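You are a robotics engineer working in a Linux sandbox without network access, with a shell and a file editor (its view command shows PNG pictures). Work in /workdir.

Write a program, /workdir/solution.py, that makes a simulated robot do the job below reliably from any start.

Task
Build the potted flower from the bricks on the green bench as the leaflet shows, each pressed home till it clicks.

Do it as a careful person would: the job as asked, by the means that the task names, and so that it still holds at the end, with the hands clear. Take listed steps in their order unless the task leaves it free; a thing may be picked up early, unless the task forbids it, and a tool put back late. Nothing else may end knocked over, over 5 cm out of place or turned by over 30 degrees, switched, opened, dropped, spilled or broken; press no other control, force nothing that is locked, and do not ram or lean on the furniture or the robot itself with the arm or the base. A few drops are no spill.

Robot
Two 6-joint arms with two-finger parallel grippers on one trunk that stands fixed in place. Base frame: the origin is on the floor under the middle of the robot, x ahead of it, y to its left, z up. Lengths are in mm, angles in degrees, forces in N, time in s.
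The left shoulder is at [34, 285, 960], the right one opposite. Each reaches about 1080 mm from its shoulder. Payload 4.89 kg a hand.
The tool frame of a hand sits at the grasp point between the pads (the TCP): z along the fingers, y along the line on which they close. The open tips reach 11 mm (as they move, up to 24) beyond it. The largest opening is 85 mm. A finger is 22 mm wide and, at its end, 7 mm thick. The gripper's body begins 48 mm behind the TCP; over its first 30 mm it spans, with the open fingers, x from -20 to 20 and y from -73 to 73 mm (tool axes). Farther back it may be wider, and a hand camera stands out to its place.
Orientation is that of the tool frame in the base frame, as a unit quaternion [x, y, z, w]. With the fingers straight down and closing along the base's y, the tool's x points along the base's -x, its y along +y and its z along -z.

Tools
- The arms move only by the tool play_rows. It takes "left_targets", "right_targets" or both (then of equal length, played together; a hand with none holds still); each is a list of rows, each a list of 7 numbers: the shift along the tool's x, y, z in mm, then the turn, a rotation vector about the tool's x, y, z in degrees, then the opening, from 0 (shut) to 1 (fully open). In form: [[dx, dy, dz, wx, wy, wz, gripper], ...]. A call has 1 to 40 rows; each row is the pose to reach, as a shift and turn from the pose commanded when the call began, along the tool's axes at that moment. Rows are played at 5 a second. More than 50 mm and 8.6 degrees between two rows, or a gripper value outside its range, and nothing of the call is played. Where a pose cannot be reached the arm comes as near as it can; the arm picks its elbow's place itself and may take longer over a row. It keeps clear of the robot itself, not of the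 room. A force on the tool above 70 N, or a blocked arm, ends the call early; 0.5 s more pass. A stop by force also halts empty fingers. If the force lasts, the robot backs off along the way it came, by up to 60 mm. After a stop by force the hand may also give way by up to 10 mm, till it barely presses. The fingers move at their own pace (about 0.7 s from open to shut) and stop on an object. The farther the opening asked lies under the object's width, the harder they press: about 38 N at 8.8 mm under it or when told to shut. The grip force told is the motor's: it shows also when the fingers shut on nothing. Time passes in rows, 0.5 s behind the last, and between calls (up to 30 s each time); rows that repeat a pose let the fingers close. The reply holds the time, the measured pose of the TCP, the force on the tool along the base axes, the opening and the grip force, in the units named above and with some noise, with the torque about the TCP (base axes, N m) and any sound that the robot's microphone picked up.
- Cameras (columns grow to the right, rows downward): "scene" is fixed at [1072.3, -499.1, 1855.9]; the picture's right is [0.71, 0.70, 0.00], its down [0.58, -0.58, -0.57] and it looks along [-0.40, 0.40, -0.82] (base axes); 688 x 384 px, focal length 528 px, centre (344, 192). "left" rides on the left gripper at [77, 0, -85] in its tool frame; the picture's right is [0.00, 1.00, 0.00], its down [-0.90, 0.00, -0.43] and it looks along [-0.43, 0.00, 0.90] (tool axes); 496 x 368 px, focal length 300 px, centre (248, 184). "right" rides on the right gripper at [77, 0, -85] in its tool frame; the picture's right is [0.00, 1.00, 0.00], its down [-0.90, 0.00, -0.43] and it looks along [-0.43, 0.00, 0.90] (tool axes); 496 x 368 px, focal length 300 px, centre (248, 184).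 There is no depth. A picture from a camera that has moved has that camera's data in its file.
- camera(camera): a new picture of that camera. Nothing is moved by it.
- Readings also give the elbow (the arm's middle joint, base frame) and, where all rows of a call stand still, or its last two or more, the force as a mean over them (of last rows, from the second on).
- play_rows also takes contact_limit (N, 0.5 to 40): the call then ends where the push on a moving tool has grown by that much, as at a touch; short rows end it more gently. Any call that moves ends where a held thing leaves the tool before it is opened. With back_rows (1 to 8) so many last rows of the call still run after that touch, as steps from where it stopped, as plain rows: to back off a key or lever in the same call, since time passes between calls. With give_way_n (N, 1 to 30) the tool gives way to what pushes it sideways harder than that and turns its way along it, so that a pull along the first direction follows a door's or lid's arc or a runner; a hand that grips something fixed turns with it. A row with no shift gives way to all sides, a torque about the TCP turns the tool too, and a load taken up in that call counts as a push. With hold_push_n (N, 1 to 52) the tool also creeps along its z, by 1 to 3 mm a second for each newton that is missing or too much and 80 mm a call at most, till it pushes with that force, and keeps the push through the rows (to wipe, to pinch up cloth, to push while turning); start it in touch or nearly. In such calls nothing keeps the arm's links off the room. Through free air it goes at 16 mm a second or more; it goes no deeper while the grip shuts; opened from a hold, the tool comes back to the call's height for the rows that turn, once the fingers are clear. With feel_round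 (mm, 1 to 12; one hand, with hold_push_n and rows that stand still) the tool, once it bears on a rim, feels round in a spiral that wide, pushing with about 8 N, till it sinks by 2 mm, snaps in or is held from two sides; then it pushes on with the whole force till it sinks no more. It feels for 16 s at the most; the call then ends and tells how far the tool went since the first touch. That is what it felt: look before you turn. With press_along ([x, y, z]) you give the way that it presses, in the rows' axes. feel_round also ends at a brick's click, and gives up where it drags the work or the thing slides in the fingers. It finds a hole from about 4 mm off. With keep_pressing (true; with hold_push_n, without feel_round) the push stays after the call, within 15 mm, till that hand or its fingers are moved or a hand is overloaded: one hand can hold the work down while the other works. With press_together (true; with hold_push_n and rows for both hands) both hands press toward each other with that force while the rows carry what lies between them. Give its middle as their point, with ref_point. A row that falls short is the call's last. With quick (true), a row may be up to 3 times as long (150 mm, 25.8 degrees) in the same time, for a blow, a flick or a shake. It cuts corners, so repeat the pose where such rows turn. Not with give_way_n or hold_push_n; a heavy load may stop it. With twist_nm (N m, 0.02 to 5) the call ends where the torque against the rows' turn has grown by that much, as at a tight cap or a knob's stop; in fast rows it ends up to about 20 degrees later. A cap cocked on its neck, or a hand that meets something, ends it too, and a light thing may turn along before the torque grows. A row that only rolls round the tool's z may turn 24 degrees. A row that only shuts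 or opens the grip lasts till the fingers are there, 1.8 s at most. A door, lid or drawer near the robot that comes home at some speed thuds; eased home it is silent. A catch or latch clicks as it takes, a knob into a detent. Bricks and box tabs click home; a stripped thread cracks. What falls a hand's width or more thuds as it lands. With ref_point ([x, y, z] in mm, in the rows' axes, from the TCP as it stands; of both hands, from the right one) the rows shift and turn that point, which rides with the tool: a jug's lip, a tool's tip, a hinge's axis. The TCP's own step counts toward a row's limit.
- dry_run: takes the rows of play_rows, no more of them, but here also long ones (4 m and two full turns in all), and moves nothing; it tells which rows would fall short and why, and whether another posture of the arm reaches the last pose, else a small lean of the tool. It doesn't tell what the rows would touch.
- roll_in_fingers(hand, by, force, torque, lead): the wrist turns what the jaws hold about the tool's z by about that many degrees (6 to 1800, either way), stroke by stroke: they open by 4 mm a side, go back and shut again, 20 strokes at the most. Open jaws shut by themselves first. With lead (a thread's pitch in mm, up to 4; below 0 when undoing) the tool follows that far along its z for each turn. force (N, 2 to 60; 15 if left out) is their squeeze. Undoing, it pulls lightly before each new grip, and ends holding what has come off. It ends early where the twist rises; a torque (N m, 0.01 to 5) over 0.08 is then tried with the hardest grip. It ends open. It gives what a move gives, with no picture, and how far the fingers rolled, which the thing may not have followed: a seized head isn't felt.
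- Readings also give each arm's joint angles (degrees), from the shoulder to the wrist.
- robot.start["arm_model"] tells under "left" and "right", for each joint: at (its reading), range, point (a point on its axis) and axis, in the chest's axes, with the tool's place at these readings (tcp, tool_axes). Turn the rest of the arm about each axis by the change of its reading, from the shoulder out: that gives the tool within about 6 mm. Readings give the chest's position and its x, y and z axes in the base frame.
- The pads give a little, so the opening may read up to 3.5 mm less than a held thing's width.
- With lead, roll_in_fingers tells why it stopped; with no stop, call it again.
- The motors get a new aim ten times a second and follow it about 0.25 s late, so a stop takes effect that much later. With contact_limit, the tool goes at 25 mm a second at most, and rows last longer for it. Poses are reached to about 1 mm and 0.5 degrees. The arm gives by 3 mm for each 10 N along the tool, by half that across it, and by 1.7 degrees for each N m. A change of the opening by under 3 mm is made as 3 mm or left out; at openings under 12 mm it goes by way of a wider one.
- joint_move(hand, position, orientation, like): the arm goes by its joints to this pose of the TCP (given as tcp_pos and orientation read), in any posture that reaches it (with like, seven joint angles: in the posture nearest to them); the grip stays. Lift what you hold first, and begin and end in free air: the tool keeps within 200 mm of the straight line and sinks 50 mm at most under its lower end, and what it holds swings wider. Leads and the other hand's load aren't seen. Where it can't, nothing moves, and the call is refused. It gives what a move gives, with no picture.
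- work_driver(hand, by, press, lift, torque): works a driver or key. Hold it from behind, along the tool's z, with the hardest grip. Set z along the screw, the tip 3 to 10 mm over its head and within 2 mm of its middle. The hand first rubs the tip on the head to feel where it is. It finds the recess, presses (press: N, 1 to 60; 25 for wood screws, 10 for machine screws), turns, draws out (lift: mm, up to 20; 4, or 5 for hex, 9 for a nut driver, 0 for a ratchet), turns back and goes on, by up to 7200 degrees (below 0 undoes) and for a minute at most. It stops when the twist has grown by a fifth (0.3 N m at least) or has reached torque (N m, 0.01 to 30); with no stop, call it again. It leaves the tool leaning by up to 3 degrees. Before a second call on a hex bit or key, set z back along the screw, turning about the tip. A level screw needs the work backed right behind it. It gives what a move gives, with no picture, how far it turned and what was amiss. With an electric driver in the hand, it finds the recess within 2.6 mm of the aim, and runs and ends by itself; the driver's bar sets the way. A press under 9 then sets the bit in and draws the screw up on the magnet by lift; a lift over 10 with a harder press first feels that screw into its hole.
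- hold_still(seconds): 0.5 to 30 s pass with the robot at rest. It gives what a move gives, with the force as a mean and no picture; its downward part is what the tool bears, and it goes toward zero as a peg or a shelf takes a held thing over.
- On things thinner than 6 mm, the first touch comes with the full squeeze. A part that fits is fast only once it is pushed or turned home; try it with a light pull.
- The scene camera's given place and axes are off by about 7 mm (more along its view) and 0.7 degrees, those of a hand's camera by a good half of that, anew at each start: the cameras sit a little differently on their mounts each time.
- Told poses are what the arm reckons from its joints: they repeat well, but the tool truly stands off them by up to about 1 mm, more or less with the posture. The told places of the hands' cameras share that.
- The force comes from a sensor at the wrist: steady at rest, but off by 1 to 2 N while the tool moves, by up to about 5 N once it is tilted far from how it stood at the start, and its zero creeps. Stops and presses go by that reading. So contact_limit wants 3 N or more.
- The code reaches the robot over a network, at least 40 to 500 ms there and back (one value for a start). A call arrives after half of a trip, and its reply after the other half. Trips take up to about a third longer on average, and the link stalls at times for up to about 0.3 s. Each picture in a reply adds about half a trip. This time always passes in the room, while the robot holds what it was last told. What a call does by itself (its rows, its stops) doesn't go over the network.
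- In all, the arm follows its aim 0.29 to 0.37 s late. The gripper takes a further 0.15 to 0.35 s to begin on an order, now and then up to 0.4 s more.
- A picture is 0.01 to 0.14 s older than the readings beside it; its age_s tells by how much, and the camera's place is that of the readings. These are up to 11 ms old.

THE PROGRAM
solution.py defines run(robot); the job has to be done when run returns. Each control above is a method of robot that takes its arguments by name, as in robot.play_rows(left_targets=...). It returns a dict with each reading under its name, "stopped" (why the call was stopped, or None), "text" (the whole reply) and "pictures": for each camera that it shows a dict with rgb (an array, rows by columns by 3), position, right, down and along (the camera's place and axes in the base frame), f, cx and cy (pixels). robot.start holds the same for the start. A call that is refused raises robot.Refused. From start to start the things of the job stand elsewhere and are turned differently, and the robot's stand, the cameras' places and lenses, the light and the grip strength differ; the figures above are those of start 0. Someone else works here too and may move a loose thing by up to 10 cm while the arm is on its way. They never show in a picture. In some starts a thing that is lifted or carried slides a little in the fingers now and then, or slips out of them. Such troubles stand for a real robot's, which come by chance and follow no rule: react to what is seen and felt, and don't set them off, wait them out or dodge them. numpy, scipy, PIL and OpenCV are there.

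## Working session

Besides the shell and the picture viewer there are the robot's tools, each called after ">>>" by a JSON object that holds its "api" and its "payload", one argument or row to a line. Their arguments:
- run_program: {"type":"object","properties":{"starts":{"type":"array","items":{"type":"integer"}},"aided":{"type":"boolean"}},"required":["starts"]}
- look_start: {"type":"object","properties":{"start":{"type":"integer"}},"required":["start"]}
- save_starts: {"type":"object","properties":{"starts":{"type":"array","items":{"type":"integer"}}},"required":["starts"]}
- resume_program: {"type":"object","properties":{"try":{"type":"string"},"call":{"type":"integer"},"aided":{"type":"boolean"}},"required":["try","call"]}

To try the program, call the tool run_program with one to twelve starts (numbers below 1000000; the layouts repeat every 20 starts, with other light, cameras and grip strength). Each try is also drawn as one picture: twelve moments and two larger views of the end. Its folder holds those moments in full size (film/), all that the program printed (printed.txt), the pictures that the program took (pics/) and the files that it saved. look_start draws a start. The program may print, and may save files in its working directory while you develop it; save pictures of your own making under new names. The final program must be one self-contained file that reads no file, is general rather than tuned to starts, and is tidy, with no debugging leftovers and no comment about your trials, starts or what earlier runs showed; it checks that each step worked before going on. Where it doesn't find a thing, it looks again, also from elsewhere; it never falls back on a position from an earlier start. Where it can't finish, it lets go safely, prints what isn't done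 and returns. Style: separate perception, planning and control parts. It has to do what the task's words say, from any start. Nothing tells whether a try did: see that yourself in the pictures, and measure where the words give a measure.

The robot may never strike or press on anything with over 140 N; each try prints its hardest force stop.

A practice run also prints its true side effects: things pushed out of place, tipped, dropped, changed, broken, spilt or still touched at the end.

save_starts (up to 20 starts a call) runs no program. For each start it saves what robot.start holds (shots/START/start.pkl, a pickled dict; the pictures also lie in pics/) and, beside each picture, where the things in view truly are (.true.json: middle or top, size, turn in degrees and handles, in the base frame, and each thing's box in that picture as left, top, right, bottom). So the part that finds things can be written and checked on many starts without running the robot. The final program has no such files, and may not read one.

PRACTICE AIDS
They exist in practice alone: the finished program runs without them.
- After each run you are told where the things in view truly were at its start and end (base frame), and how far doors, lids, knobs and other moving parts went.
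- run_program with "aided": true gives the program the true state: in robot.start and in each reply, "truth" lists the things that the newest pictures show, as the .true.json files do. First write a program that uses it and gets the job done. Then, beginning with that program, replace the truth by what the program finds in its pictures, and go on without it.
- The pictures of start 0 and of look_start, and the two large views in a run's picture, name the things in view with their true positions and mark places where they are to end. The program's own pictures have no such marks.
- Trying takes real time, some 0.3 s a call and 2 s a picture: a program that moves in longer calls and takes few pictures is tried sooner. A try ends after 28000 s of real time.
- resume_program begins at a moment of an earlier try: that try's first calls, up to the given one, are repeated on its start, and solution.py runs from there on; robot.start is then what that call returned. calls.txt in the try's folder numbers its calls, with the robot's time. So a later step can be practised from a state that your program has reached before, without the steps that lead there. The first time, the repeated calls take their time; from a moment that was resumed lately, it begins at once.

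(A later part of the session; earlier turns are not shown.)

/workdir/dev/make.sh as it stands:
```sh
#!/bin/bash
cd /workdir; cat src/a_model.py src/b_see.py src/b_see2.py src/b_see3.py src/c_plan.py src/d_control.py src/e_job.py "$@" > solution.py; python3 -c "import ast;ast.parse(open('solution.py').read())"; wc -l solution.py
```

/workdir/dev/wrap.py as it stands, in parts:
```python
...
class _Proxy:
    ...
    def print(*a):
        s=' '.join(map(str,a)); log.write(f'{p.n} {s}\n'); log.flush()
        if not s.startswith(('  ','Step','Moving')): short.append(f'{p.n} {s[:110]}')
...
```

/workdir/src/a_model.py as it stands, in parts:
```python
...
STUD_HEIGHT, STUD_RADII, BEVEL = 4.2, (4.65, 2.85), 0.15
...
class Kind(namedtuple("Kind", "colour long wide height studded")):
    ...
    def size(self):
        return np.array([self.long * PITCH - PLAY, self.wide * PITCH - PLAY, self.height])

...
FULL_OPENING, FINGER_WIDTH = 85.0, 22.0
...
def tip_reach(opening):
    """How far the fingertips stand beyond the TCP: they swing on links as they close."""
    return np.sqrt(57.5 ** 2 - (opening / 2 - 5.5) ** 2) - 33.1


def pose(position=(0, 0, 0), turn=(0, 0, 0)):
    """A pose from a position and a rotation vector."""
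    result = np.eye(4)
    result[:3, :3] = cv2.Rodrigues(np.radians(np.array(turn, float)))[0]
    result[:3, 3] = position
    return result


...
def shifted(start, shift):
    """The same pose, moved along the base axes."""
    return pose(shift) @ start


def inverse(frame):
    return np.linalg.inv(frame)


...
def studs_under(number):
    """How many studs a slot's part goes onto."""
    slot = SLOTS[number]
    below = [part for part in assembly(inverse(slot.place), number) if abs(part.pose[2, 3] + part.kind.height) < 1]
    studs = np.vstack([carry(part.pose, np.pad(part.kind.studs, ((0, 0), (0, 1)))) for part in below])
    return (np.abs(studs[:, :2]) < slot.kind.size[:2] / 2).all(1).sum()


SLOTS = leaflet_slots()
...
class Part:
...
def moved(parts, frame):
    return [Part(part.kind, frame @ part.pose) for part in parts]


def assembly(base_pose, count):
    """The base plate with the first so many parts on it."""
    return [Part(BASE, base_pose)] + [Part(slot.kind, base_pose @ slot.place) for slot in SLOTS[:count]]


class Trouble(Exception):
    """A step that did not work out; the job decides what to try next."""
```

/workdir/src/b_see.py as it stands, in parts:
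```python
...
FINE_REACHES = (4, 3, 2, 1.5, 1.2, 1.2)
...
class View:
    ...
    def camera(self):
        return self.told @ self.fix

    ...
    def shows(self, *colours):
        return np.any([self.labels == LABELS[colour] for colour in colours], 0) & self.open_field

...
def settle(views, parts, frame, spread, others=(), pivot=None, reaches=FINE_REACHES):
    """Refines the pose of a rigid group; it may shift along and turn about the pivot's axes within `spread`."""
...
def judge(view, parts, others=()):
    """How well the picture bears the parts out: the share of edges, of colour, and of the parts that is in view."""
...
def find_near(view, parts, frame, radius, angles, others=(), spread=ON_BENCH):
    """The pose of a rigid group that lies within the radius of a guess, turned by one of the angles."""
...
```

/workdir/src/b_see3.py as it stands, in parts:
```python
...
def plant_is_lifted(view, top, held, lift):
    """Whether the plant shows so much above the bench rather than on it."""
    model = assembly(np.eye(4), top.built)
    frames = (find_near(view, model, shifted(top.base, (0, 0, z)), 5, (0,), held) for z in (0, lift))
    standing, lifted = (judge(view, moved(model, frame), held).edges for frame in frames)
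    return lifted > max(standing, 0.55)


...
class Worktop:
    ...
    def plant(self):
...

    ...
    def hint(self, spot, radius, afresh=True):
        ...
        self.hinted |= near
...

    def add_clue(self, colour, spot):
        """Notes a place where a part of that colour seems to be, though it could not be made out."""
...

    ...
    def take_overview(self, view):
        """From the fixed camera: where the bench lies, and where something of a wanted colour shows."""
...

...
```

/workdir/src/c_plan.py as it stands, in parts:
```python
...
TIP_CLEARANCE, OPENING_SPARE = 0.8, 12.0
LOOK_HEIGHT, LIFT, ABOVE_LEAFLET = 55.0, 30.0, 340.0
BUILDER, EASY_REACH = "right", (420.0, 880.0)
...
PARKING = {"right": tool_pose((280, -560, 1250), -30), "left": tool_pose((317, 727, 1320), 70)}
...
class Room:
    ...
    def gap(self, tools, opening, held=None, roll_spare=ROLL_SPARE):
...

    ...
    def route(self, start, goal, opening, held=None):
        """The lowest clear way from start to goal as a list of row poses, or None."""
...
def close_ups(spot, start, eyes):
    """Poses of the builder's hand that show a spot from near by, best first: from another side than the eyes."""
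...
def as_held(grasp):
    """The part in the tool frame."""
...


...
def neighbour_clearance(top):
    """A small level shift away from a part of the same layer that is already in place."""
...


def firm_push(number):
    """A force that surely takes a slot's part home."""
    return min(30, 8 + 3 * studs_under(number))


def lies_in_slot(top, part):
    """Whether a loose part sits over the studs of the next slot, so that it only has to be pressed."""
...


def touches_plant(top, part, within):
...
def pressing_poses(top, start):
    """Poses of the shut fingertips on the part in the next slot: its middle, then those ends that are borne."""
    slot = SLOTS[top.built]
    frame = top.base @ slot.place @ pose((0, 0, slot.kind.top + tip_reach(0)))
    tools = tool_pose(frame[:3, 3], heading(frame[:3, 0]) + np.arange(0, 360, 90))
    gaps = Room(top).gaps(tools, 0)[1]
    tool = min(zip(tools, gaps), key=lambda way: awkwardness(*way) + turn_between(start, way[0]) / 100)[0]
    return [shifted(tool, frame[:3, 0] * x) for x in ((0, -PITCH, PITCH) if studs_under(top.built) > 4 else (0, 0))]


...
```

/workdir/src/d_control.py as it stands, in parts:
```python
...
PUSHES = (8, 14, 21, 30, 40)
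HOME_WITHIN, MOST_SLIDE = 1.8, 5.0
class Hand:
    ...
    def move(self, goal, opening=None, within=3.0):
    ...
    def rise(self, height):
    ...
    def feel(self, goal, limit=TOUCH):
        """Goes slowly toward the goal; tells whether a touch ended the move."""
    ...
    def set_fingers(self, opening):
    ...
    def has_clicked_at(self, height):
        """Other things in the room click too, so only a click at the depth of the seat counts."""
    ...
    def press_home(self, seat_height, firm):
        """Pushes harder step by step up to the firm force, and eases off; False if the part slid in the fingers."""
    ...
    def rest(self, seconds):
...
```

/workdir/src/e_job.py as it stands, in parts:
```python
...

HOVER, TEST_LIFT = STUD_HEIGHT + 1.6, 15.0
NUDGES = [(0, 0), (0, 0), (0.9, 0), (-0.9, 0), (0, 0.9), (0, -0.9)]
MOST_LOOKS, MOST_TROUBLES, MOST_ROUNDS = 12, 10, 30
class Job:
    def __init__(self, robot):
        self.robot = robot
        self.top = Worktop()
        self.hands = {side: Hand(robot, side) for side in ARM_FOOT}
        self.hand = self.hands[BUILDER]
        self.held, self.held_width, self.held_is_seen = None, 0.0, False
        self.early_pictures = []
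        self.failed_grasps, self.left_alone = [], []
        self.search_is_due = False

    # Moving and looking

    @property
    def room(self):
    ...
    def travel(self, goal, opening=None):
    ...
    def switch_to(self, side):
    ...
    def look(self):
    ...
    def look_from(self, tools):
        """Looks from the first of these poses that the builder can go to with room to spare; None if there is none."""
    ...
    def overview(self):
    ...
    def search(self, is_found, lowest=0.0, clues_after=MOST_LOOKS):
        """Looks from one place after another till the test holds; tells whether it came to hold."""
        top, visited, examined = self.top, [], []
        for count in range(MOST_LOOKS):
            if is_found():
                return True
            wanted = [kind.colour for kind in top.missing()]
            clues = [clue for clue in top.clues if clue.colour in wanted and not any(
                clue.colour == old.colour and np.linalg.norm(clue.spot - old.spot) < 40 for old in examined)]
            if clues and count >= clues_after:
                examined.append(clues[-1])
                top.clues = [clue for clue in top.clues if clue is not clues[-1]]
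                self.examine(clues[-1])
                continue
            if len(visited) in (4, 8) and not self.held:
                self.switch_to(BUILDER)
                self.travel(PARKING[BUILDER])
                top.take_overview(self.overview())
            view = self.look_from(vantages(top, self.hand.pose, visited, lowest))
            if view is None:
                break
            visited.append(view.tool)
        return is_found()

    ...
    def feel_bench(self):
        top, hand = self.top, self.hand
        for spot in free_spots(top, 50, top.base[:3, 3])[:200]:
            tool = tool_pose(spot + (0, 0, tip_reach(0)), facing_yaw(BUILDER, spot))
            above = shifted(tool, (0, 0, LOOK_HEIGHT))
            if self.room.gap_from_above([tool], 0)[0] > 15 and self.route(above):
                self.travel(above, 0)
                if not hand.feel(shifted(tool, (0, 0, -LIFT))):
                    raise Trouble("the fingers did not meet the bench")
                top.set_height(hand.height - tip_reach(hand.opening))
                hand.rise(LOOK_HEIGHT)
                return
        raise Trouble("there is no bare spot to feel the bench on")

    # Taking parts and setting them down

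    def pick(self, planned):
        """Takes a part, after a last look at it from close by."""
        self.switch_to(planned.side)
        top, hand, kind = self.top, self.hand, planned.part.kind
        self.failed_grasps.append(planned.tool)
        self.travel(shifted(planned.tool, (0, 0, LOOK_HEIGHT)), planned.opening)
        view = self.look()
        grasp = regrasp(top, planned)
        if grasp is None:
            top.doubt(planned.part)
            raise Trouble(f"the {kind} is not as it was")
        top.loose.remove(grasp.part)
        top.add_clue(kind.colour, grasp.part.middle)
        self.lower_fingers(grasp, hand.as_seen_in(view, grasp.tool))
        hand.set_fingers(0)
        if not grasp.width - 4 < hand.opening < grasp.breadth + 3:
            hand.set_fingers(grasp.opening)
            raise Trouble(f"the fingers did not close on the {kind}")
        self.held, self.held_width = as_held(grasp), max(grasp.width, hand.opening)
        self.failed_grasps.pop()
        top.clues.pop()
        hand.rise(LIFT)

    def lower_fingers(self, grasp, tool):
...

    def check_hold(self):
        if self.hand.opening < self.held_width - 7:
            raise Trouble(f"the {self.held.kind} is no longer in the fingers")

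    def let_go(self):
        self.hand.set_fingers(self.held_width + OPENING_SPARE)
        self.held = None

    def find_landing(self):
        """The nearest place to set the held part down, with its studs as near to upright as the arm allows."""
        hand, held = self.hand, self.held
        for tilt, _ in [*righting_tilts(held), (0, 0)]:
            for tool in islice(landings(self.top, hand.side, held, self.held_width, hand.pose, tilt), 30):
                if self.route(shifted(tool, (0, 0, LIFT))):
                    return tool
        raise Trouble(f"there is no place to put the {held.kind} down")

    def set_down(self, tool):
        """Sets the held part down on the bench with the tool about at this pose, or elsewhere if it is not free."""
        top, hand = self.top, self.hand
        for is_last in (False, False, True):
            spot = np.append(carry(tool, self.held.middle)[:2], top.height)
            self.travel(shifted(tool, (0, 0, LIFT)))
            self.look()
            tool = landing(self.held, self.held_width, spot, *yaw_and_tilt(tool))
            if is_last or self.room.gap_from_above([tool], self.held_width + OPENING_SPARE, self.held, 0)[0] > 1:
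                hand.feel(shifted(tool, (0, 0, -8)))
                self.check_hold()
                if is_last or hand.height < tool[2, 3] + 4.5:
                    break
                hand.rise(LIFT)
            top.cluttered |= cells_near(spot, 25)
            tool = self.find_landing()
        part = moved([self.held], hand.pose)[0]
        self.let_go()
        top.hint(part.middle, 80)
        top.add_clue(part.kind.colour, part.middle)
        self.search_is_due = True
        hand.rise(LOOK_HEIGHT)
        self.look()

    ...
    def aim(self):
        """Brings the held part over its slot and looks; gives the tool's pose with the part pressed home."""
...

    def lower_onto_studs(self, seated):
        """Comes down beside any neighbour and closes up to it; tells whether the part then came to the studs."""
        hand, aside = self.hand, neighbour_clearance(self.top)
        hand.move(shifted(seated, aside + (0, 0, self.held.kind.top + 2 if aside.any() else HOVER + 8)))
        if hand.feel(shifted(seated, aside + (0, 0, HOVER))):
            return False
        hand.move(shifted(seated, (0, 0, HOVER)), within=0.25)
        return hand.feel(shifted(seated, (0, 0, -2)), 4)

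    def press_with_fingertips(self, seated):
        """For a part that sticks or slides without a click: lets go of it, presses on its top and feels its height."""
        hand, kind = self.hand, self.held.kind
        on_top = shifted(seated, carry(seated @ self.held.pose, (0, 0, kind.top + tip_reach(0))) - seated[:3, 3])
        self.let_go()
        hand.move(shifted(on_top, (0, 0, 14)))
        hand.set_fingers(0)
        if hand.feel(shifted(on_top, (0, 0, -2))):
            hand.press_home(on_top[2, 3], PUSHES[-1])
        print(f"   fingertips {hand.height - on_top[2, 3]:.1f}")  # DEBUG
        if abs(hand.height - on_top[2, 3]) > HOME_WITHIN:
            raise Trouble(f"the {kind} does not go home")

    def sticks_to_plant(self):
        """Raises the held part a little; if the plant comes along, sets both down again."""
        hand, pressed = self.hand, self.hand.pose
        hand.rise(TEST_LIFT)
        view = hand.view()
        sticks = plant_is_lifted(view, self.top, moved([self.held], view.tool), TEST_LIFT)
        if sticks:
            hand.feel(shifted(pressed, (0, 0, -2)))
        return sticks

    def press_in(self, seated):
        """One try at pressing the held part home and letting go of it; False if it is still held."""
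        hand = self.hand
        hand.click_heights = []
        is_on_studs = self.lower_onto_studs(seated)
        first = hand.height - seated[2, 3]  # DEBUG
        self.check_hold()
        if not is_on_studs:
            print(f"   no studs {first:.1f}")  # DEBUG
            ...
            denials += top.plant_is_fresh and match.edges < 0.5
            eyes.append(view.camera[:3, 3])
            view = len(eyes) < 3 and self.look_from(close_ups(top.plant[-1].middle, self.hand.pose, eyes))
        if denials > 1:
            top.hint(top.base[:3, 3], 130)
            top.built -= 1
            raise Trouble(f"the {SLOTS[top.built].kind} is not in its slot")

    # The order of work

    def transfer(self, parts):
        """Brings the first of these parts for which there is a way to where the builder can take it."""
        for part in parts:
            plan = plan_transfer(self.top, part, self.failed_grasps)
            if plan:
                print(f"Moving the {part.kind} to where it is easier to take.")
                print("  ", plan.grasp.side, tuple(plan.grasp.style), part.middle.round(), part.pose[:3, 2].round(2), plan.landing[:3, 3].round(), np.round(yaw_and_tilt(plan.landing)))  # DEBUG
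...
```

```bash
cd /workdir; cat src/b_see3.py
```

```text
Fit = namedtuple("Fit", "part edges filled covered seen")


def grown(mask, pixels):
    return cv2.dilate(np.uint8(mask), cv2.getStructuringElement(cv2.MORPH_ELLIPSE, (2 * pixels + 1,) * 2)) > 0


def opened(mask, pixels):
    """The mask without its thin shreds."""
    return cv2.morphologyEx(np.uint8(mask), cv2.MORPH_OPEN, np.ones((pixels, pixels), np.uint8)) > 0


def closed(mask, pixels):
    """The mask without its small holes."""
    return cv2.morphologyEx(np.uint8(mask), cv2.MORPH_CLOSE, np.ones((pixels, pixels), np.uint8)) > 0


def colour_mask(view, colour):
    return closed(opened(view.shows(colour, "grey") if colour in ("black", "white") else view.shows(colour), 3), 5)


Blob = namedtuple("Blob", "mask middle inland")


def blobs(view, mask, ground, level, least=200, most=16000):
    """The mask's patches of a likely size (in square mm), each with the share of its rim that lies on the ground."""
    count, numbers, stats, middles = cv2.connectedComponentsWithStats(np.uint8(mask))
    for number in range(1, count):
        area = stats[number, cv2.CC_STAT_AREA]
        if area > 40 and least < area / view.scale_at(view.on_level(middles[number], level)) ** 2 < most:
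            patch = numbers == number
            rim = grown(patch, 7) & ~grown(patch, 3) & view.open_field
            if rim.any() and ground[rim].mean() > 0.2:
                yield Blob(patch, middles[number], ground[rim].mean())


def blob_frame(view, blob, level):
    """The middle and the diagonal of the smallest rectangle round a blob, seen as lying at that level."""
    middle, sides, _ = cv2.minAreaRect(np.float32(view.on_level(np.argwhere(blob)[:, ::-1] + 0.5, level)[:, :2]))
    return middle, np.hypot(*sides)


def weigh(view, part, mask, free, others):
    """How far a part's edges and silhouette agree with the picture and with the mask of its colour."""
    match, shape = judge_loose(view, part, others), view.silhouette([part])
    near = grown(shape, min(int(6 * view.scale_at(part.middle)), 20) + 2)
    common, shown = (shape & mask).sum(), (shape & free).sum()
    return Fit(part, match.edges, common / max(shown, 1), (common + 1) / ((near & mask).sum() + 1),
               min(match.seen, shown / max(shape.sum(), 1)))


def merit(fit):
    return 1.5 * fit.edges + fit.filled + fit.covered


def fit_blob(view, blob, free, kind, bench, others):
    """The best way for a part to stand upright on the bench in a blob."""
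    middle, diagonal = blob_frame(view, blob, bench + kind.height / 2)
    is_whole = not (grown(blob, 3) & ~free).any()
    radius = np.clip((diagonal - np.hypot(*kind.size[:2])) / 2, 7 if is_whole else kind.size[0] / 2, 50)
    frame = find_near(view, [Part(kind, np.eye(4))], level_pose(*middle, bench, 0), radius,
                      np.arange(0, kind.symmetry, 7.5), others, view.spread)
    return weigh(view, Part(kind, frame), blob, free, others)


def parts_in_blob(view, blob, free, colour, bench, others):
    """The upright parts that explain a blob."""
    found, kinds = [], [kind for kind in KINDS if kind.colour == colour]
    while blob.sum() > 60 and len(found) < 4:
        best = max((fit_blob(view, blob, free, kind, bench, others) for kind in kinds), key=merit)
        taken = grown(view.silhouette([best.part]), 2)
        could_be_longer = best.part.kind.long < max(kind.long for kind in kinds)
        if (best.seen < 0.7 or best.edges < 0.6 or best.filled < 0.65 or best.covered < 0.78 or merit(best) < 2.65
                or could_be_longer and free[grown(taken, 2)].mean() < 0.97):
            break
        found.append(put_down(best.part, bench))
        blob = opened(blob & ~taken, 5)
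    return found


class Outline:
    """What one view tells of a part that lies at an odd angle: the patch it must cover, and where it cannot be."""

    WAYS = np.stack([np.cos(np.arange(16) * np.pi / 8), np.sin(np.arange(16) * np.pi / 8)])

    def __init__(self, view, patch, allowed, spot):
        self.view, self.patch, self.scale = view, patch, view.scale_at(spot)
        pixels = np.argwhere(patch)[:, ::-1] + 0.5
        self.middle, self.extent = pixels.mean(0), (pixels @ self.WAYS).max(0)
        self.astray = cv2.distanceTransform(np.uint8(~allowed), cv2.DIST_L2, 3)

    def misfit(self, points):
        """For each set of corner points: the mean square (mm) of how far it strays and how far it falls short."""
        pixels = self.view.project(points)
        misses = (self.view.look_up(self.astray, pixels), self.extent - (pixels @ self.WAYS).max(1))
        return sum(np.mean(np.clip(miss / self.scale, 0, 12) ** 2, 1) for miss in misses)


def meeting_point(outlines, guess):
    """The point nearest to the rays through the middles of the outlines."""
    weight, pull = 0.002 * np.eye(3), 0.002 * guess
    for outline in outlines:
        eye = outline.view.camera[:3, 3]
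        ray = outline.view.on_level(outline.middle, guess[2]) - eye
        across = np.eye(3) - np.outer(ray, ray) / (ray @ ray)
        weight, pull = weight + across, pull + across @ eye
    return np.linalg.solve(weight, pull)


def poses_in_outlines(outlines, kind, spot, bench, others):
    """A few different poses in which a part would show in these outlines, found by a random search."""
    studs = CORNERS[1::2] * (*(kind.size[:2] / 2 - 4.6), kind.top) if kind.studded else np.zeros((0, 3))
    body = np.vstack([CORNERS, CORNERS[:4] * (0, 1, 1)]) + (0, 0, 1)
    shape = np.vstack([body * kind.size / 2, studs]) - (0, 0, kind.top / 2)
    solids = [(part.pose @ pose((0, 0, part.kind.height / 2)), part.kind.size / 2) for part in others
              if np.linalg.norm(part.middle - spot) < 110]
    dice = np.random.default_rng(0)

    def misfit(turns, middles):
        points = middles[:, None] + shape @ turns.transpose(0, 2, 1)
        inner = np.concatenate([points, (points + middles[:, None]) / 2], 1)
        sunk = np.minimum(box_gaps(inner, 0.0, solids, 0.0), points[..., 2].min(1) - bench)
        return sum(outline.misfit(points) for outline in outlines) + 0.3 * sunk ** 2

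    turns = Rotation.from_quat(dice.normal(size=(4000, 4))).as_matrix()
    middles = spot + dice.normal(0, 4, (len(turns), 3))
    kept = np.argsort(misfit(turns, middles))[:400:4]
    turns, middles, chains = turns[kept], middles[kept], np.arange(len(kept))
    for step in np.geomspace(1, 0.06, 30):
        change = step * dice.normal(size=(16, len(chains), 6)) * (np.arange(16) > 0)[:, None, None]
        turns = Rotation.from_rotvec(0.16 * change[..., :3].reshape(-1, 3)).as_matrix() @ np.tile(turns, (16, 1, 1))
        middles = (middles + 4 * change[..., 3:]).reshape(-1, 3)
        costs = misfit(turns, middles)
        kept = costs.reshape(16, -1).argmin(0) * len(chains) + chains
        turns, middles, costs = turns[kept], middles[kept], costs[kept]
    frames = []
    for turn, middle in zip(turns[np.argsort(costs)], middles[np.argsort(costs)]):
        frame = pose(middle)
        frame[:3, :3] = turn
        if all(turn_between(frame @ pose(turn=(0, 0, angle)), other) > 12
               for other in frames for angle in range(0, 360, kind.symmetry)):
            frames += [frame, frame @ pose(turn=(180, 0, 0))]
    return [frame @ pose((0, 0, -kind.top / 2)) for frame in frames[:8]]


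def levelled(part, bench):
    """The part laid flat on the bench, if it nearly lies so."""
    axis = np.abs(part.pose[2, :3]).argmax()
    up = part.pose[:3, axis] * np.sign(part.pose[2, axis])
    if up[2] < np.cos(np.radians(3)) or part.lowest > bench + 2.5:
        return part
    turn = pose(part.middle, np.degrees(np.cross(up, (0, 0, 1)))) @ pose(-part.middle)
    return put_down(Part(part.kind, turn @ part.pose), bench)


def locate(outlines, kinds, spot, bench, others):
    """The part, lying at any angle and height, that best explains the outlines of several views; or None."""
    views, fits = [outline.view for outline in outlines], []
    for kind in kinds:
        for frame in poses_in_outlines(outlines, kind, spot, bench, others):
            part = Part(kind, frame)
            part = Part(kind, settle(views, [Part(kind, np.eye(4))], frame, (4,) * 3 + (8,) * 3, others,
                                     pose(part.middle), (7, 5) + FINE_REACHES))
            matches = [judge_loose(view, part, others) for view in views]
            covered = [grown(outline.view.silhouette([part]), 2)[outline.patch].mean() for outline in outlines]
            if part.lowest > bench - 3 and not any(clash(part, other) for other in others):
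                fits.append(Fit(part, *np.mean(matches, 0)[:2], np.mean(covered), 1.0))
    best = max(fits, key=merit, default=None)
    if best is None or best.edges < 0.55 or best.filled < 0.6 or best.covered < 0.85:
        return None
    return levelled(best.part, bench)


def held_pose(view, held):
    """Where the part truly sits between the fingers (tool frame), or None if it does not show there."""
    group, expected = [Part(held.kind, np.eye(4))], view.tool @ held.pose
    pivot = view.tool @ pose(held.middle)
    fits = [settle([view], group, expected, (3, 1, 0.4, 0.3, 0.4, 0.5), pivot=pivot),
            settle([view], group, expected, (5, 1, 4, 0.5, 6, 0.7), pivot=pivot, reaches=(7, 5) + FINE_REACHES)]
    scores = [judge(view, moved(group, fit)).edges for fit in fits]
    if max(scores) < 0.75:
        trials = [pivot @ pose((x, 0, z), (0, pitch, 0)) @ inverse(pivot) @ expected for x in range(-18, 19, 3)
                  for z in range(-3, 13, 3) for pitch in range(-30, 31, 6)]
        rough = sweep(view, group, trials, shift_grid(3, 1.5))
        fits.append(settle([view], group, rough, (5, 1, 4, 0.5, 6, 0.7), pivot=pivot))
        scores.append(judge(view, moved(group, fits[-1])).edges)
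    has_slid = np.linalg.norm(fits[1][:3, 3] - fits[0][:3, 3]) > 1.2 or turn_between(*fits[:2]) > 1.2
    scores[0] += 0.0 if has_slid else 0.05
    return inverse(view.tool) @ fits[np.argmax(scores)] if max(scores) > 0.6 else None


def seat_pose(view, top, held):
    """Where the next part belongs, fitted with most weight on the studs right under it."""
    seat, model = top.base @ SLOTS[top.built].place, assembly(np.eye(4), top.built)
    frame = settle([view], model, top.base, (1, 1, 0.4, 0.3, 0.3, 1), held, pose(seat[:3, 3]), FINE_REACHES[2:])
    seat = frame @ SLOTS[top.built].place
    return level_pose(*seat[:3, 3], heading(seat[:3, 0]))


def plant_is_lifted(view, top, held, lift):
    """Whether the plant shows so much above the bench rather than on it."""
    model = assembly(np.eye(4), top.built)
    frames = (find_near(view, model, shifted(top.base, (0, 0, z)), 5, (0,), held) for z in (0, lift))
    standing, lifted = (judge(view, moved(model, frame), held).edges for frame in frames)
    return lifted > max(standing, 0.55)


def calibrate(views, base):
    """How the camera truly sits against its told place, from close views of the bare base plate; None if unsure."""
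    plate = [Part(BASE, np.eye(4))]
    fits = [(view, find_near(view, plate, base, 18, range(-6, 7, 3), spread=ANY_HEIGHT)) for view in views]
    fits = [(view, fit) for view, fit in fits if judge(view, moved(plate, fit)).edges > 0.65]
    if len(fits) < 3:
        return None
    corners, spread = corners_of(plate[0].box), np.array([4, 4, 4, 0.4, 0.4, 0.4, 20, 20, 20])

    def sights(numbers):
        frame = base @ level_pose(*numbers[6:8], 0, numbers[8])
        return [(view, view.told @ pose(numbers[:3], numbers[3:6]), plate, frame, ()) for view, _ in fits]

    def misses(numbers):
        return np.concatenate([view.pinhole(carry(inverse(camera) @ frame, corners)) - view.project(carry(fit, corners))
                               for (view, camera, _, frame, _), (_, fit) in zip(sights(numbers), fits)]).ravel()

    rough = least_squares(lambda numbers: np.append(misses(numbers), numbers / spread), np.zeros(9)).x
    if np.sqrt(np.mean(misses(rough) ** 2)) > 1.2:
        return None
    numbers = rough + align(lambda change: sights(rough + change), spread, FINE_REACHES[2:])
    return pose(numbers[:3], numbers[3:6])


CELL = 15.0
CELLS = np.stack(np.meshgrid(np.arange(0, 1230, CELL), np.arange(-1230, 1230, CELL), indexing="ij"), -1)
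Clue = namedtuple("Clue", "colour spot")


def cells_near(spot, radius):
    return np.linalg.norm(CELLS - spot[:2], axis=2) < radius


def well_seen(cameras, points):
    """For each hand camera and point: whether a part there would show whole and large enough."""
    local = (points - cameras[:, None, :3, 3]) @ cameras[:, :3, :3]
    depth = np.maximum(local[..., 2], 1.0)
    return ((depth < 480) & (np.abs(local[..., 0]) + 40 < 0.78 * depth)
            & (local[..., 1] - 40 > -0.58 * depth) & (local[..., 1] + 20 < 0.16 * depth))


class Worktop:
    """What the pictures so far tell about the bench and the things on it."""

    def __init__(self):
        self.height = USUAL_BENCH_HEIGHT
        self.leaflet, self.leaflet_margin = None, 30.0
        self.base, self.built = None, 0
        self.loose, self.clues = [], []
        self.fresh, self.plant_is_fresh = [], False
        self.bare, self.cluttered, self.hinted = np.zeros((3, *CELLS.shape[:2]), bool)
        self.looked = np.zeros(CELLS.shape[:2])

    @property
    def cells(self):
        return np.dstack([CELLS, np.full(CELLS.shape[:2], self.height)])

    @property
    def plant(self):
        return [] if self.base is None else assembly(self.base, self.built)

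    @property
    def fixtures(self):
        return [] if self.leaflet is None else leaflet_boxes(self.leaflet, self.leaflet_margin)

    @property
    def interest(self):
        """How much each cell is worth looking at."""
        return (0.02 + grown(self.bare, 4) + 40 * self.hinted) * 0.1 ** self.looked

    def missing(self, held=()):
        """The kinds of which fewer lie in sight than the rest of the flower needs."""
        needed, known = [slot.kind for slot in SLOTS[self.built:]], [part.kind for part in (*self.loose, *held)]
        return [kind for kind in KINDS if needed.count(kind) > known.count(kind)]

    def hint(self, spot, radius, afresh=True):
        near = cells_near(spot, radius)
        self.hinted |= near
        if afresh:
            self.looked[near] = 0

    def add_clue(self, colour, spot):
        """Notes a place where a part of that colour seems to be, though it could not be made out."""
        self.clues = [clue for clue in self.clues if clue.colour != colour or np.linalg.norm(clue.spot - spot) > 40]
        self.clues.append(Clue(colour, spot))

    def doubt(self, part):
        """Forgets a part that was not as expected, so that it is looked for afresh."""
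        self.loose = [other for other in self.loose if other is not part]
        self.hint(part.middle, 130)

    def set_height(self, height):
        lift = pose((0, 0, height - self.height))
        self.height, self.base, self.loose = height, lift @ self.base, moved(self.loose, lift)

    def unexplained(self, view, parts):
        """A mask of the picture without the leaflet and these parts."""
        known = view.cover(corners_of(box) for box in self.fixtures[:1]) | grown(view.silhouette(parts), 2)
        return view.open_field & ~known

    def spot_behind(self, view, pixel):
        """Where the middle of a part that shows at this pixel may be: on the plant, or else on the bench."""
        ray = view.on_level(pixel, self.height + np.arange(170, 9, -5)[:, None])
        gaps = box_gaps(ray[:, None], 0.0, [part.box for part in self.plant], 20.0)
        return next((spot for spot, gap in zip(ray, gaps) if gap < 6), ray[-1])

    def note_bench(self, view):
        count, numbers, stats, _ = cv2.connectedComponentsWithStats(np.uint8(closed(view.shows("bench"), 5)))
        if count > 1:
            largest = (numbers == 1 + stats[1:, cv2.CC_STAT_AREA].argmax()) & view.open_field
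            self.bare |= view.look_up(largest, view.project(self.cells))

    def take_overview(self, view):
        """From the fixed camera: where the bench lies, and where something of a wanted colour shows."""
        self.note_bench(view)
        free, level = self.unexplained(view, self.plant + self.loose), self.height + 10
        for colour in {kind.colour for kind in self.missing() + [BASE]}:
            for blob in blobs(view, colour_mask(view, colour) & free, view.shows("bench"), level, least=400):
                self.hint(view.on_level(blob.middle, level), 20)

    def take_in(self, view, held=()):
        """From a hand's camera: brings the plant and the loose parts up to date."""
        self.note_bench(view)
        self.follow_plant(view, list(held))
        free = self.unexplained(view, self.plant + list(held))
        self.follow_loose(view, free, list(held))
        in_sight = view.look_up(free, view.project(self.cells))
        self.looked += in_sight & well_seen(view.camera[None], self.cells.reshape(-1, 3)).reshape(in_sight.shape)

    def follow_plant(self, view, held):
        model, found = assembly(np.eye(4), self.built), None
        in_front = held + [part for part in self.loose if not part.stands_on(self.height)]

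        def fit(guess, radius, angles):
            frame = find_near(view, model, guess, radius, angles, in_front, view.spread)
            match = judge(view, moved(model, frame), in_front)
            return frame if match.edges > 0.65 and match.colour > 0.5 and match.seen > 0.5 else None

        is_due = self.base is not None and judge(view, self.plant, in_front).seen > 0.5
        if is_due:
            found = fit(self.base, 6, (0,))
        if found is None:
            yaw, level = 0 if self.base is None else heading(self.base[:3, 0]), self.height + PLATE
            blue = colour_mask(view, BASE.colour) & self.unexplained(view, held if is_due else held + self.plant)
            for blob in blobs(view, blue, view.shows("bench"), level, least=900):
                guess = level_pose(*blob_frame(view, blob.mask, level)[0], self.height, yaw)
                if found is None:
                    guess = find_near(view, model, guess, 40, range(-42, 43, 6), in_front, view.spread)
                    found = fit(guess, 8, (-3, 0, 3))
        self.plant_is_fresh = found is not None
        if found is not None:
            self.base = level_pose(*found[:2, 3], self.height, heading(found[:3, 0]))
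        elif is_due:
            self.hint(self.base[:3, 3], 150, afresh=False)

    def follow_part(self, view, part, mask, free, others):
        """Whether a known part is due to show in the view, and the part as it shows there or None."""
        on_bench = part.stands_on(self.height)
        if (weigh(view, part, mask, free, others) if on_bench else judge(view, [part], others)).seen < 0.5:
            return False, None
        frame = find_near(view, [Part(part.kind, np.eye(4))], part.pose, 4, (0,), others, view.spread)
        if on_bench:
            fit = weigh(view, Part(part.kind, frame), mask, free, others)
            shows = fit.covered > 0.88 and (fit.edges > 0.8 or fit.edges > 0.68 and merit(fit) > 2.6)
        else:
            match = judge(view, [Part(part.kind, frame)], others)
            shows = match.edges > 0.55 and match.colour > 0.55
        return True, put_down(Part(part.kind, frame), part.lowest) if shows else None

    def follow_loose(self, view, free, held):
        others = self.plant + held
        masks = {kind.colour: colour_mask(view, kind.colour) & free for kind in KINDS}
        fresh, unseen = [], []
        for part in self.loose:
            is_due, seen = self.follow_part(view, part, masks[part.kind.colour], free, others)
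            if seen:
                fresh.append(seen)
            elif is_due and view.shows("bench")[view.silhouette([part]) & view.open_field].mean() > 0.6:
                self.hint(part.middle, 130)
            else:
                unseen.append(part)
        free, puzzles = free & ~grown(view.silhouette(fresh), 2), []
        ground = view.shows("bench") | grown(view.silhouette(fresh + others), 2)
        for colour, mask in masks.items():
            for blob in blobs(view, mask & free, ground, self.height + 10):
                found = parts_in_blob(view, blob.mask, free, colour, self.height, others)
                fresh += [part for part in found if not any(clash(part, other) for other in fresh + others)]
                if not found and blob.inland > 0.6 and not view.look_up(view.silhouette(unseen), blob.middle):
                    puzzles.append(Clue(colour, self.spot_behind(view, blob.middle)))
        self.fresh = fresh
        self.loose = fresh + [part for part in unseen if not any(clash(part, other) for other in fresh)]
        for clue in puzzles:
            self.add_clue(*clue)
        self.clues = [clue for clue in self.clues
                      if not any(part.kind.colour == clue.colour and np.linalg.norm(part.middle - clue.spot) < 25
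                                 for part in fresh)]

    def outline_near(self, view, colour, spot):
        """The outline of the unexplained patch of that colour that shows nearest to a spot, or None."""
        known, mask = self.plant + self.loose, colour_mask(view, colour)
        free, scale, pixel = self.unexplained(view, known), view.scale_at(spot), view.project(spot)
        ground = view.shows("bench") | ~free
        near = [blob for blob in blobs(view, opened(mask & free, 3), ground, spot[2], least=60)
                if np.linalg.norm(blob.middle - pixel) < 90 * scale and blob.inland > 0.45]
        if not near:
            return None
        main = min(near, key=lambda blob: np.linalg.norm(blob.middle - pixel) / np.sqrt(blob.mask.sum()))
        hiding = view.silhouette([part for part in known if part.kind.colour != colour and part.kind != BASE])
        return Outline(view, main.mask, mask | hiding | ~view.open_field, spot)

    def add_stray(self, outlines, colour, spot):
        """Makes out a missing part from its outlines in several views."""
        kinds = [kind for kind in self.missing() if kind.colour == colour]
        part = locate(outlines, kinds, spot, self.height, self.plant + self.loose)
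        if part:
            self.loose.append(part)


def clash(first, second):
    """Whether two parts would have to stand in each other."""
    def inside(part, other):
        frame, half = other.box
        core = carry(part.box[0], np.vstack([CORNERS, np.zeros(3)]) * np.maximum(part.box[1] - 6, 0))
        return (np.abs(carry(inverse(frame), core)) < half).all(1).any()

    return inside(first, second) or inside(second, first)
```

```bash
cd /workdir; cp -r src src_bak_0100; python3 - <<'EOF'
import re
def sub(path, old, new):
    s = open(path).read()
    assert s.count(old) == 1, (path, old, s.count(old))
    open(path, 'w').write(s.replace(old, new))

sub('src/a_model.py', '''    """How many studs a slot's part goes onto."""''', '''    """The studs that a slot's part goes onto, in the slot's frame."""''')
sub('src/a_model.py', '''    return (np.abs(studs[:, :2]) < slot.kind.size[:2] / 2).all(1).sum()''', '''    return studs[(np.abs(studs[:, :2]) < slot.kind.size[:2] / 2).all(1)]''')
sub('src/c_plan.py', '8 + 3 * studs_under(number))', '8 + 3 * len(studs_under(number)))')
sub('src/c_plan.py', '''    """Poses of the shut fingertips on the part in the next slot: its middle, then those ends that are borne."""
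    slot = SLOTS[top.built]
    frame = top.base @ slot.place @ pose((0, 0, slot.kind.top + tip_reach(0)))
''', '''    """Poses of the shut fingertips on the part in the next slot: over the middle of what bears it, then its ends."""
    slot, studs = SLOTS[top.built], studs_under(top.built)
    frame = top.base @ slot.place @ pose(studs.mean(0) + (0, 0, slot.kind.top + tip_reach(0)))
''')
sub('src/c_plan.py', 'if studs_under(top.built) > 4 else', 'if len(studs) > 4 else')

sub('src/b_see3.py', '''def plant_is_lifted(view, top, held, lift):
    """Whether the plant shows so much above the bench rather than on it."""
    model = assembly(np.eye(4), top.built)
    frames = (find_near(view, model, shifted(top.base, (0, 0, z)), 5, (0,), held) for z in (0, lift))
    standing, lifted = (judge(view, moved(model, frame), held).edges for frame in frames)
    return lifted > max(standing, 0.55)
''', '''def plant_came_along(before, after, top, held):
    """Whether the plant has left its place between two views, for which the hand rose with the held part."""
    def support(view, frame):
        return judge(view, moved(model, frame), moved([held], view.tool)).edges

    model = assembly(np.eye(4), top.built)
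    frame = find_near(before, model, top.base, 5, (0,), moved([held], before.tool))
    lifted = after.tool @ inverse(before.tool) @ frame
    print("   stick", np.round([support(before, frame), support(after, frame), support(after, lifted)], 2))  # DEBUG
    return support(after, frame) < max(support(after, lifted), 0.8 * support(before, frame))


def newest_part(view, top):
    """The plant's newest part as it shows in the view, and how well it shows."""
    part, below = top.plant[-1], top.plant[:-1]
    part = Part(part.kind, settle([view], [Part(part.kind, np.eye(4))], part.pose, (0.7, 0.7, 3, 1, 1, 0.7), below,
                                  pose(part.middle), (7, 5) + FINE_REACHES))
    return part, judge(view, [part], below)
''')
sub('src/b_see3.py', 'for z in range(-3, 13, 3)', 'for z in range(-3, 16, 3)')

p = 'src/e_job.py'
sub(p, '''HOVER, TEST_LIFT = STUD_HEIGHT + 1.6, 15.0
''', '''HOVER, TEST_LIFT, MOST_PROUD = STUD_HEIGHT + 1.6, 7.0, 2.5
''')
sub(p, '''        self.held, self.held_width, self.held_is_seen = None, 0.0, False
''', '''        self.held, self.held_is_seen = None, False
        self.held_width, self.held_opening = 0.0, 0.0
''')
sub(p, '''        self.search_is_due = False

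    # Moving''', '''        self.search_is_due, self.may_press = False, False

    # Moving''')
sub(p, '''                self.travel(PARKING[BUILDER])
                top.take_overview(self.overview())
''', '''                if self.route(PARKING[BUILDER]):
                    self.travel(PARKING[BUILDER])
                top.take_overview(self.overview())
''')
sub(p, '''        self.held, self.held_width = as_held(grasp), max(grasp.width, hand.opening)
        self.failed_grasps.pop()
        top.clues.pop()
        hand.rise(LIFT)
''', '''        self.held, self.held_width, self.held_opening = as_held(grasp), max(grasp.width, hand.opening), hand.opening
        self.may_press = True
        if self.sticks_to_plant():
            self.let_go()
            raise Trouble(f"the {kind} sticks to the plant")
        self.failed_grasps.pop()
        top.clues.pop()
        hand.rise(LIFT)
''')
sub(p, '''    def check_hold(self):
        if self.hand.opening < self.held_width - 7:
            raise Trouble(f"the {self.held.kind} is no longer in the fingers")

    def let_go(self):
        self.hand.set_fingers(self.held_width + OPENING_SPARE)
        self.held = None
''', '''    def check_hold(self):
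        if self.hand.opening < self.held_opening - 2.5:
            raise Trouble(f"the fingers have lost their hold on the {self.held.kind}")

    def sticks_to_plant(self):
        """Raises a held part that touches the plant a little; if the plant comes along, sets both down again."""
        hand, start = self.hand, self.hand.pose
        if not touches_plant(self.top, moved([self.held], start)[0], 3):
            return False
        before = hand.view()
        hand.rise(TEST_LIFT)
        sticks = plant_came_along(before, hand.view(), self.top, self.held)
        if sticks:
            hand.feel(shifted(start, (0, 0, -2)))
        return sticks

    def let_go(self):
        """Opens the fingers; gives the part as it was then."""
        self.hand.set_fingers(self.held_width + OPENING_SPARE)
        part, self.held = moved([self.held], self.hand.pose)[0], None
        return part
''')
sub(p, '''        part = moved([self.held], hand.pose)[0]
        self.let_go()
        top.hint(part.middle, 80)
''', '''        part = self.let_go()
        top.hint(part.middle, 80)
''')
s = open(p).read()
a = s.index('    def lower_onto_studs'); b = s.index('    # The order of work')
s = s[:a] + '''    def lower_onto_studs(self, seated):
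        """Comes down beside any neighbour and closes up to it; tells whether the part then came to the studs."""
        hand, aside = self.hand, neighbour_clearance(self.top)
        hand.move(shifted(seated, aside + (0, 0, LIFT)))
        if hand.feel(shifted(seated, aside + (0, 0, HOVER))):
            return False
        hand.move(shifted(seated, (0, 0, HOVER)), within=0.25)
        return hand.feel(shifted(seated, (0, 0, -2)), 4)

    def press_in(self, seated):
        """One try at setting the held part in; tells whether it clicked home, and whether it slid in the fingers."""
        hand = self.hand
        hand.click_heights = []
        is_on_studs = self.lower_onto_studs(seated)
        print(f"   first {hand.height - seated[2, 3]:.1f} {is_on_studs}")  # DEBUG
        self.check_hold()
        for _ in range(2 * is_on_studs):
            bore_push = hand.press_home(seated[2, 3], firm_push(self.top.built))
            print(f"   end {hand.height - seated[2, 3]:.1f} {np.round(np.array(hand.click_heights) - seated[2, 3], 1)}")  # DEBUG
            if not bore_push or hand.has_clicked_at(seated[2, 3]):
                return bore_push, not bore_push
        return False, False

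    def set_in(self):
        """Presses the held part home in the next slot; one that sticks or slides is left there for the fingertips."""
        top, hand, slot = self.top, self.hand, SLOTS[self.top.built]
        for nudge in NUDGES:
            seated = self.aim() @ pose((*nudge, 0))
            has_clicked, has_slid = self.press_in(seated)
            if has_clicked or has_slid or self.sticks_to_plant():
                self.let_go()
                hand.move(shifted(seated, (0, 0, LOOK_HEIGHT)))
                if has_clicked:
                    return self.count_in(MOST_PROUD)
                return top.loose.append(Part(slot.kind, top.base @ slot.place))
            hand.move(shifted(seated, (0, 0, LIFT)))
        raise Trouble(f"the {slot.kind} does not find the studs")

    def press_with_fingertips(self, part):
        """Presses on top of a part that lies in its slot, and feels whether it has gone down all the way."""
        self.switch_to(BUILDER)
        top, hand, self.may_press = self.top, self.hand, False
        hand.click_heights, tools = [], pressing_poses(top, hand.pose)
        self.travel(shifted(tools[0], (0, 0, LIFT)), 0)
        top.loose.remove(part)
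        for tool in tools:
            hand.move(shifted(tool, (0, 0, 12)))
            if hand.feel(shifted(tool, (0, 0, -3))):
                hand.press_home(tool[2, 3], PUSHES[-1])
            is_down = abs(hand.height - tool[2, 3]) < HOME_WITHIN
            print(f"   fingertips {hand.height - tool[2, 3]:.1f} {np.round(np.array(hand.click_heights) - tool[2, 3], 1)}")  # DEBUG
            hand.move(shifted(tool, (0, 0, 12)))
            if is_down and hand.has_clicked_at(tool[2, 3]):
                break
        hand.move(shifted(tools[0], (0, 0, LOOK_HEIGHT)), FULL_OPENING)
        if not is_down:
            top.add_clue(part.kind.colour, part.middle)
            raise Trouble(f"the {part.kind} does not go home")
        self.count_in(np.inf)

    def count_in(self, most_proud):
        """Counts the next slot as filled, unless views of the plant show it empty or its part standing too high."""
        top, slot, eyes, denials = self.top, SLOTS[self.top.built], [], 0
        top.built += 1
        view = self.look()
        while view and denials < 2:
            part, match = newest_part(view, top)
            print("   confirm", top.plant_is_fresh, np.round(match, 2), (part.pose - top.plant[-1].pose)[2, 3].round(1))  # DEBUG
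            if top.plant_is_fresh and match.edges > 0.7 and match.colour > 0.45:
                if part.pose[2, 3] < top.plant[-1].pose[2, 3] + most_proud:
                    break
                top.built -= 1
                top.loose.append(part)
                raise Trouble(f"the {slot.kind} stands too high")
            denials += top.plant_is_fresh and match.edges < 0.55
            eyes.append(view.camera[:3, 3])
            view = len(eyes) < 3 and self.look_from(close_ups(part.middle, self.hand.pose, eyes))
        if denials > 1:
            top.hint(top.base[:3, 3], 130)
            top.built -= 1
            raise Trouble(f"the {slot.kind} is not in its slot")
        print(f"Step {slot.step}: the {slot.kind} is pressed home.")

''' + s[b:]
open(p, 'w').write(s)
sub(p, '''            self.search_is_due = False
        if may_tidy''', '''            self.search_is_due = False
        for part in top.loose:
            if self.may_press and lies_in_slot(top, part):
                return self.press_with_fingertips(part)
        if may_tidy''')
sub(p, '''        hand = self.hand
        hand.rest(1.0)
        if self.held and hand.opening < self.held_width - 7:
            print(f"The {self.held.kind} has slipped out of the fingers.")
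            print("  ", hand.pose[:3, 3].round())  # DEBUG
            self.top.hint(hand.pose[:3, 3], 150)
            self.held = None
        if self.room.gap([hand.pose], hand.opening, self.held, 0)[0] < 20 or hand.height < self.top.height + 120:
''', '''        top, hand = self.top, self.hand
        hand.rest(1.0)
        if self.held and hand.opening < self.held_width - 9:
            print(f"The {self.held.kind} has slipped out of the fingers.")
            print("  ", hand.pose[:3, 3].round())  # DEBUG
            top.hint(hand.pose[:3, 3], 150)
            self.held = None
        if self.held:
            self.held_opening = hand.opening
            self.look()
            if self.sticks_to_plant():
                part = self.let_go()
                top.add_clue(part.kind.colour, part.middle)
        if self.room.gap([hand.pose], hand.opening, self.held, 0)[0] < 20 or hand.height < top.height + 120:
''')
EOF
dev/make.sh dev/wrap.py; cat dev/wrap.py; cat dev/t_plan.py; cat /tmp/t1.py; cat dev/common.py
```

```text
2223 solution.py

# ---- development logger (not part of the final program)
import pickle as _pickle, time as _time, traceback as _tb, resource as _res, builtins as _b
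_run=run
class _Proxy:
    def __init__(s,r):
        s._r=r; s.start=r.start; s.Refused=r.Refused; s.n=0; s.pics=0; s.f=open('calls.pkl','wb'); _pickle.dump(r.start,s.f)
    def __getattr__(s,n):
        f=getattr(s._r,n)
        def g(**kw):
            s.n+=1; s.pics+=n=='camera'
            try: r=f(**kw)
            except Exception as e:
                _pickle.dump((n,kw,{'refused':str(e)}),s.f); raise
            _pickle.dump((n,kw,r),s.f); s.f.flush()
            if 'leant' in r.get('text',''): print('!!!',[l for l in r['text'].split('\n') if 'leant' in l])
            return r
        return g
def run(robot):
    global print
    p=_Proxy(robot); log=open('log.txt','w'); t=_time.time(); short=[]
    def print(*a):
        s=' '.join(map(str,a)); log.write(f'{p.n} {s}\n'); log.flush()
        if not s.startswith(('  ','Step','Moving')): short.append(f'{p.n} {s[:110]}')
    try: globals().get('experiment',_run)(p)
    except Exception: print('CRASH',_tb.format_exc()[-100:]); log.write(_tb.format_exc())
    finally:
        p.f.close(); log.close()
        _b.print('\n'.join(short[-4:]))
        _b.print(f'{len(short)} notes, {p.n} calls, {p.pics} pics, cpu {_time.process_time():.0f}s, real {_time.time()-t:.0f}s, rss {_res.getrusage(0).ru_maxrss//1024}MB')
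exec(open('/workdir/dev/common.py').read())
from layouts import things
LF=json.load(open('/workdir/dev/leaf2.json'))
def world(s):
    top=Worktop();P=parts_of(things(s));top.base=[p for p in P if p.kind==BASE][0].pose;top.loose=[p for p in P if p.kind!=BASE]
    l=LF[str(s)];top.leaflet=level_pose(l[0],l[1],740,l[2]);top.leaflet_margin=8
    top.note_bench(View(pickle.load(open(f'/workdir/shots/{s}/start.pkl','rb'))['pictures']['scene']))
    return top
if __name__=='__main__':
  for s in map(int,sys.argv[1:]) if sys.argv[1:] else range(20):
    top=world(s);t=time.time();orient_base(top);o=''
    for p in list(top.loose):
        if not is_handy(top,p,p):
            r=plan_transfer(top,p,[])
            if r is None: o+=f' [NONE {p.kind} {p.middle.round()}]';continue
            g,tool=r;q=moved([as_held(g)],tool)[0];room=Room(top,g.side,p)
            r1=room.route(PARKING[g.side],shifted(g.tool,(0,0,55)),g.opening);r2=room.route(shifted(g.tool,(0,0,30)),shifted(tool,(0,0,30)),g.width,as_held(g))
            o+=f' [{str(p.kind)[:-6]} {p.middle[:2].round()} {g.side[0]} {tuple(g.style)[:3]} -> {q.middle[:2].round()} {r1 and len(r1)} {r2 and len(r2)}]';top.loose.remove(p);top.loose.append(q)
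    cs=[]
    for n,sl in enumerate(SLOTS):
        op=[x for p in top.loose if p.kind==sl.kind for x in direct_grasps(top,p,n,Room(top,'right',p))]
        if op: c,g=min(op,key=lambda x:x[0]);top.loose.remove(g.part);cs.append(round(c))
        else: cs.append(None if any(p.kind==sl.kind for p in top.loose) else '-')
        top.built+=1
    print(s,round(time.time()-t),o,cs,flush=True)
import sys; sys.path.insert(0,'/workdir/dev')
from common import *
for at in (336,452):
    top,d=state('012_start19',at)
    print(d['hand'][:3,3],yaw_and_tilt(d['hand']),top.built,top.leaflet[:3,3],top.leaflet_margin,d['side'],d['held'])
    room=Room(top,d['side']); print(room.gaps([d['hand'],PARKING[d['side']]],85,None,0))
    for h in (0,50,140,290): print(h,room.gap(glide(d['side'],shifted(d['hand'],(0,0,h)),PARKING[d['side']]),85,None,0).round())
import pickle,json,sys,time,os
for _f in ('a_model','b_see','b_see2','b_see3','c_plan','d_control','e_job'):
    exec(compile(open(f'/workdir/src/{_f}.py').read(),f'/workdir/src/{_f}.py','exec'))
from mont import mont
np.set_printoptions(suppress=True,precision=2,linewidth=200)
NAMES={'blue base plate':BASE,'orange two-by-four brick':POT,'black two-by-four building plate':SOIL,'green two-by-two brick':STEM,'green two-by-six building plate':LEAVES,'red two-by-four brick':LONG_PETAL,'red two-by-two brick':SHORT_PETAL,'yellow two-by-two brick':HEART,'white two-by-two building tile':CAP}
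def parts_of(truth): return [Part(NAMES[t['name']],level_pose(*t['centre'][:2],t['foot_top_z'][0],t['yaw'])) for t in truth if t['name'] in NAMES]
PAL=np.uint8([(255,0,255),(150,190,160),(128,128,128),(255,255,255),(0,0,0),(0,0,220),(0,128,255),(0,230,230),(0,120,0),(220,60,0)])
def lab(v):
    im=PAL[v.labels].copy(); im[~v.open_field]//=2; return im
def draw(v,groups,k=2,others=()):
    im=cv2.resize(np.uint8(v.rgb[...,::-1]),None,fx=k,fy=k,interpolation=cv2.INTER_CUBIC)
    for g in groups:
        p,_,_=visible_edges(v,g,[o for o in others if o not in g]); u=v.project(p); u=u[v.look_up(v.open_field,u)]
        for x,y in (u*k).astype(int): im[y:y+1,x:x+1]=(255,255,0)
    return im
def state(run,i):
    d=pickle.load(open(f'/tmp/st_{run}_{i}.pkl','rb')); top=Worktop(); top.__dict__.update(d['top']); P=lambda p:Part(Kind(*p[0]),p[1])
    top.loose=[P(p) for p in top.loose]; top.clues=[Clue(*c) for c in top.clues]; d['held']=d['held'] and P(d['held']); return top,d
def view_of(L,i,fix=None):
    j=i; side=L['calls'][i][1]['camera']
    while L['calls'][j][0]=='camera': j-=1
    return View(L['calls'][i][2]['pictures'][side],fix,L['calls'][j][2][side+'_width'])
```

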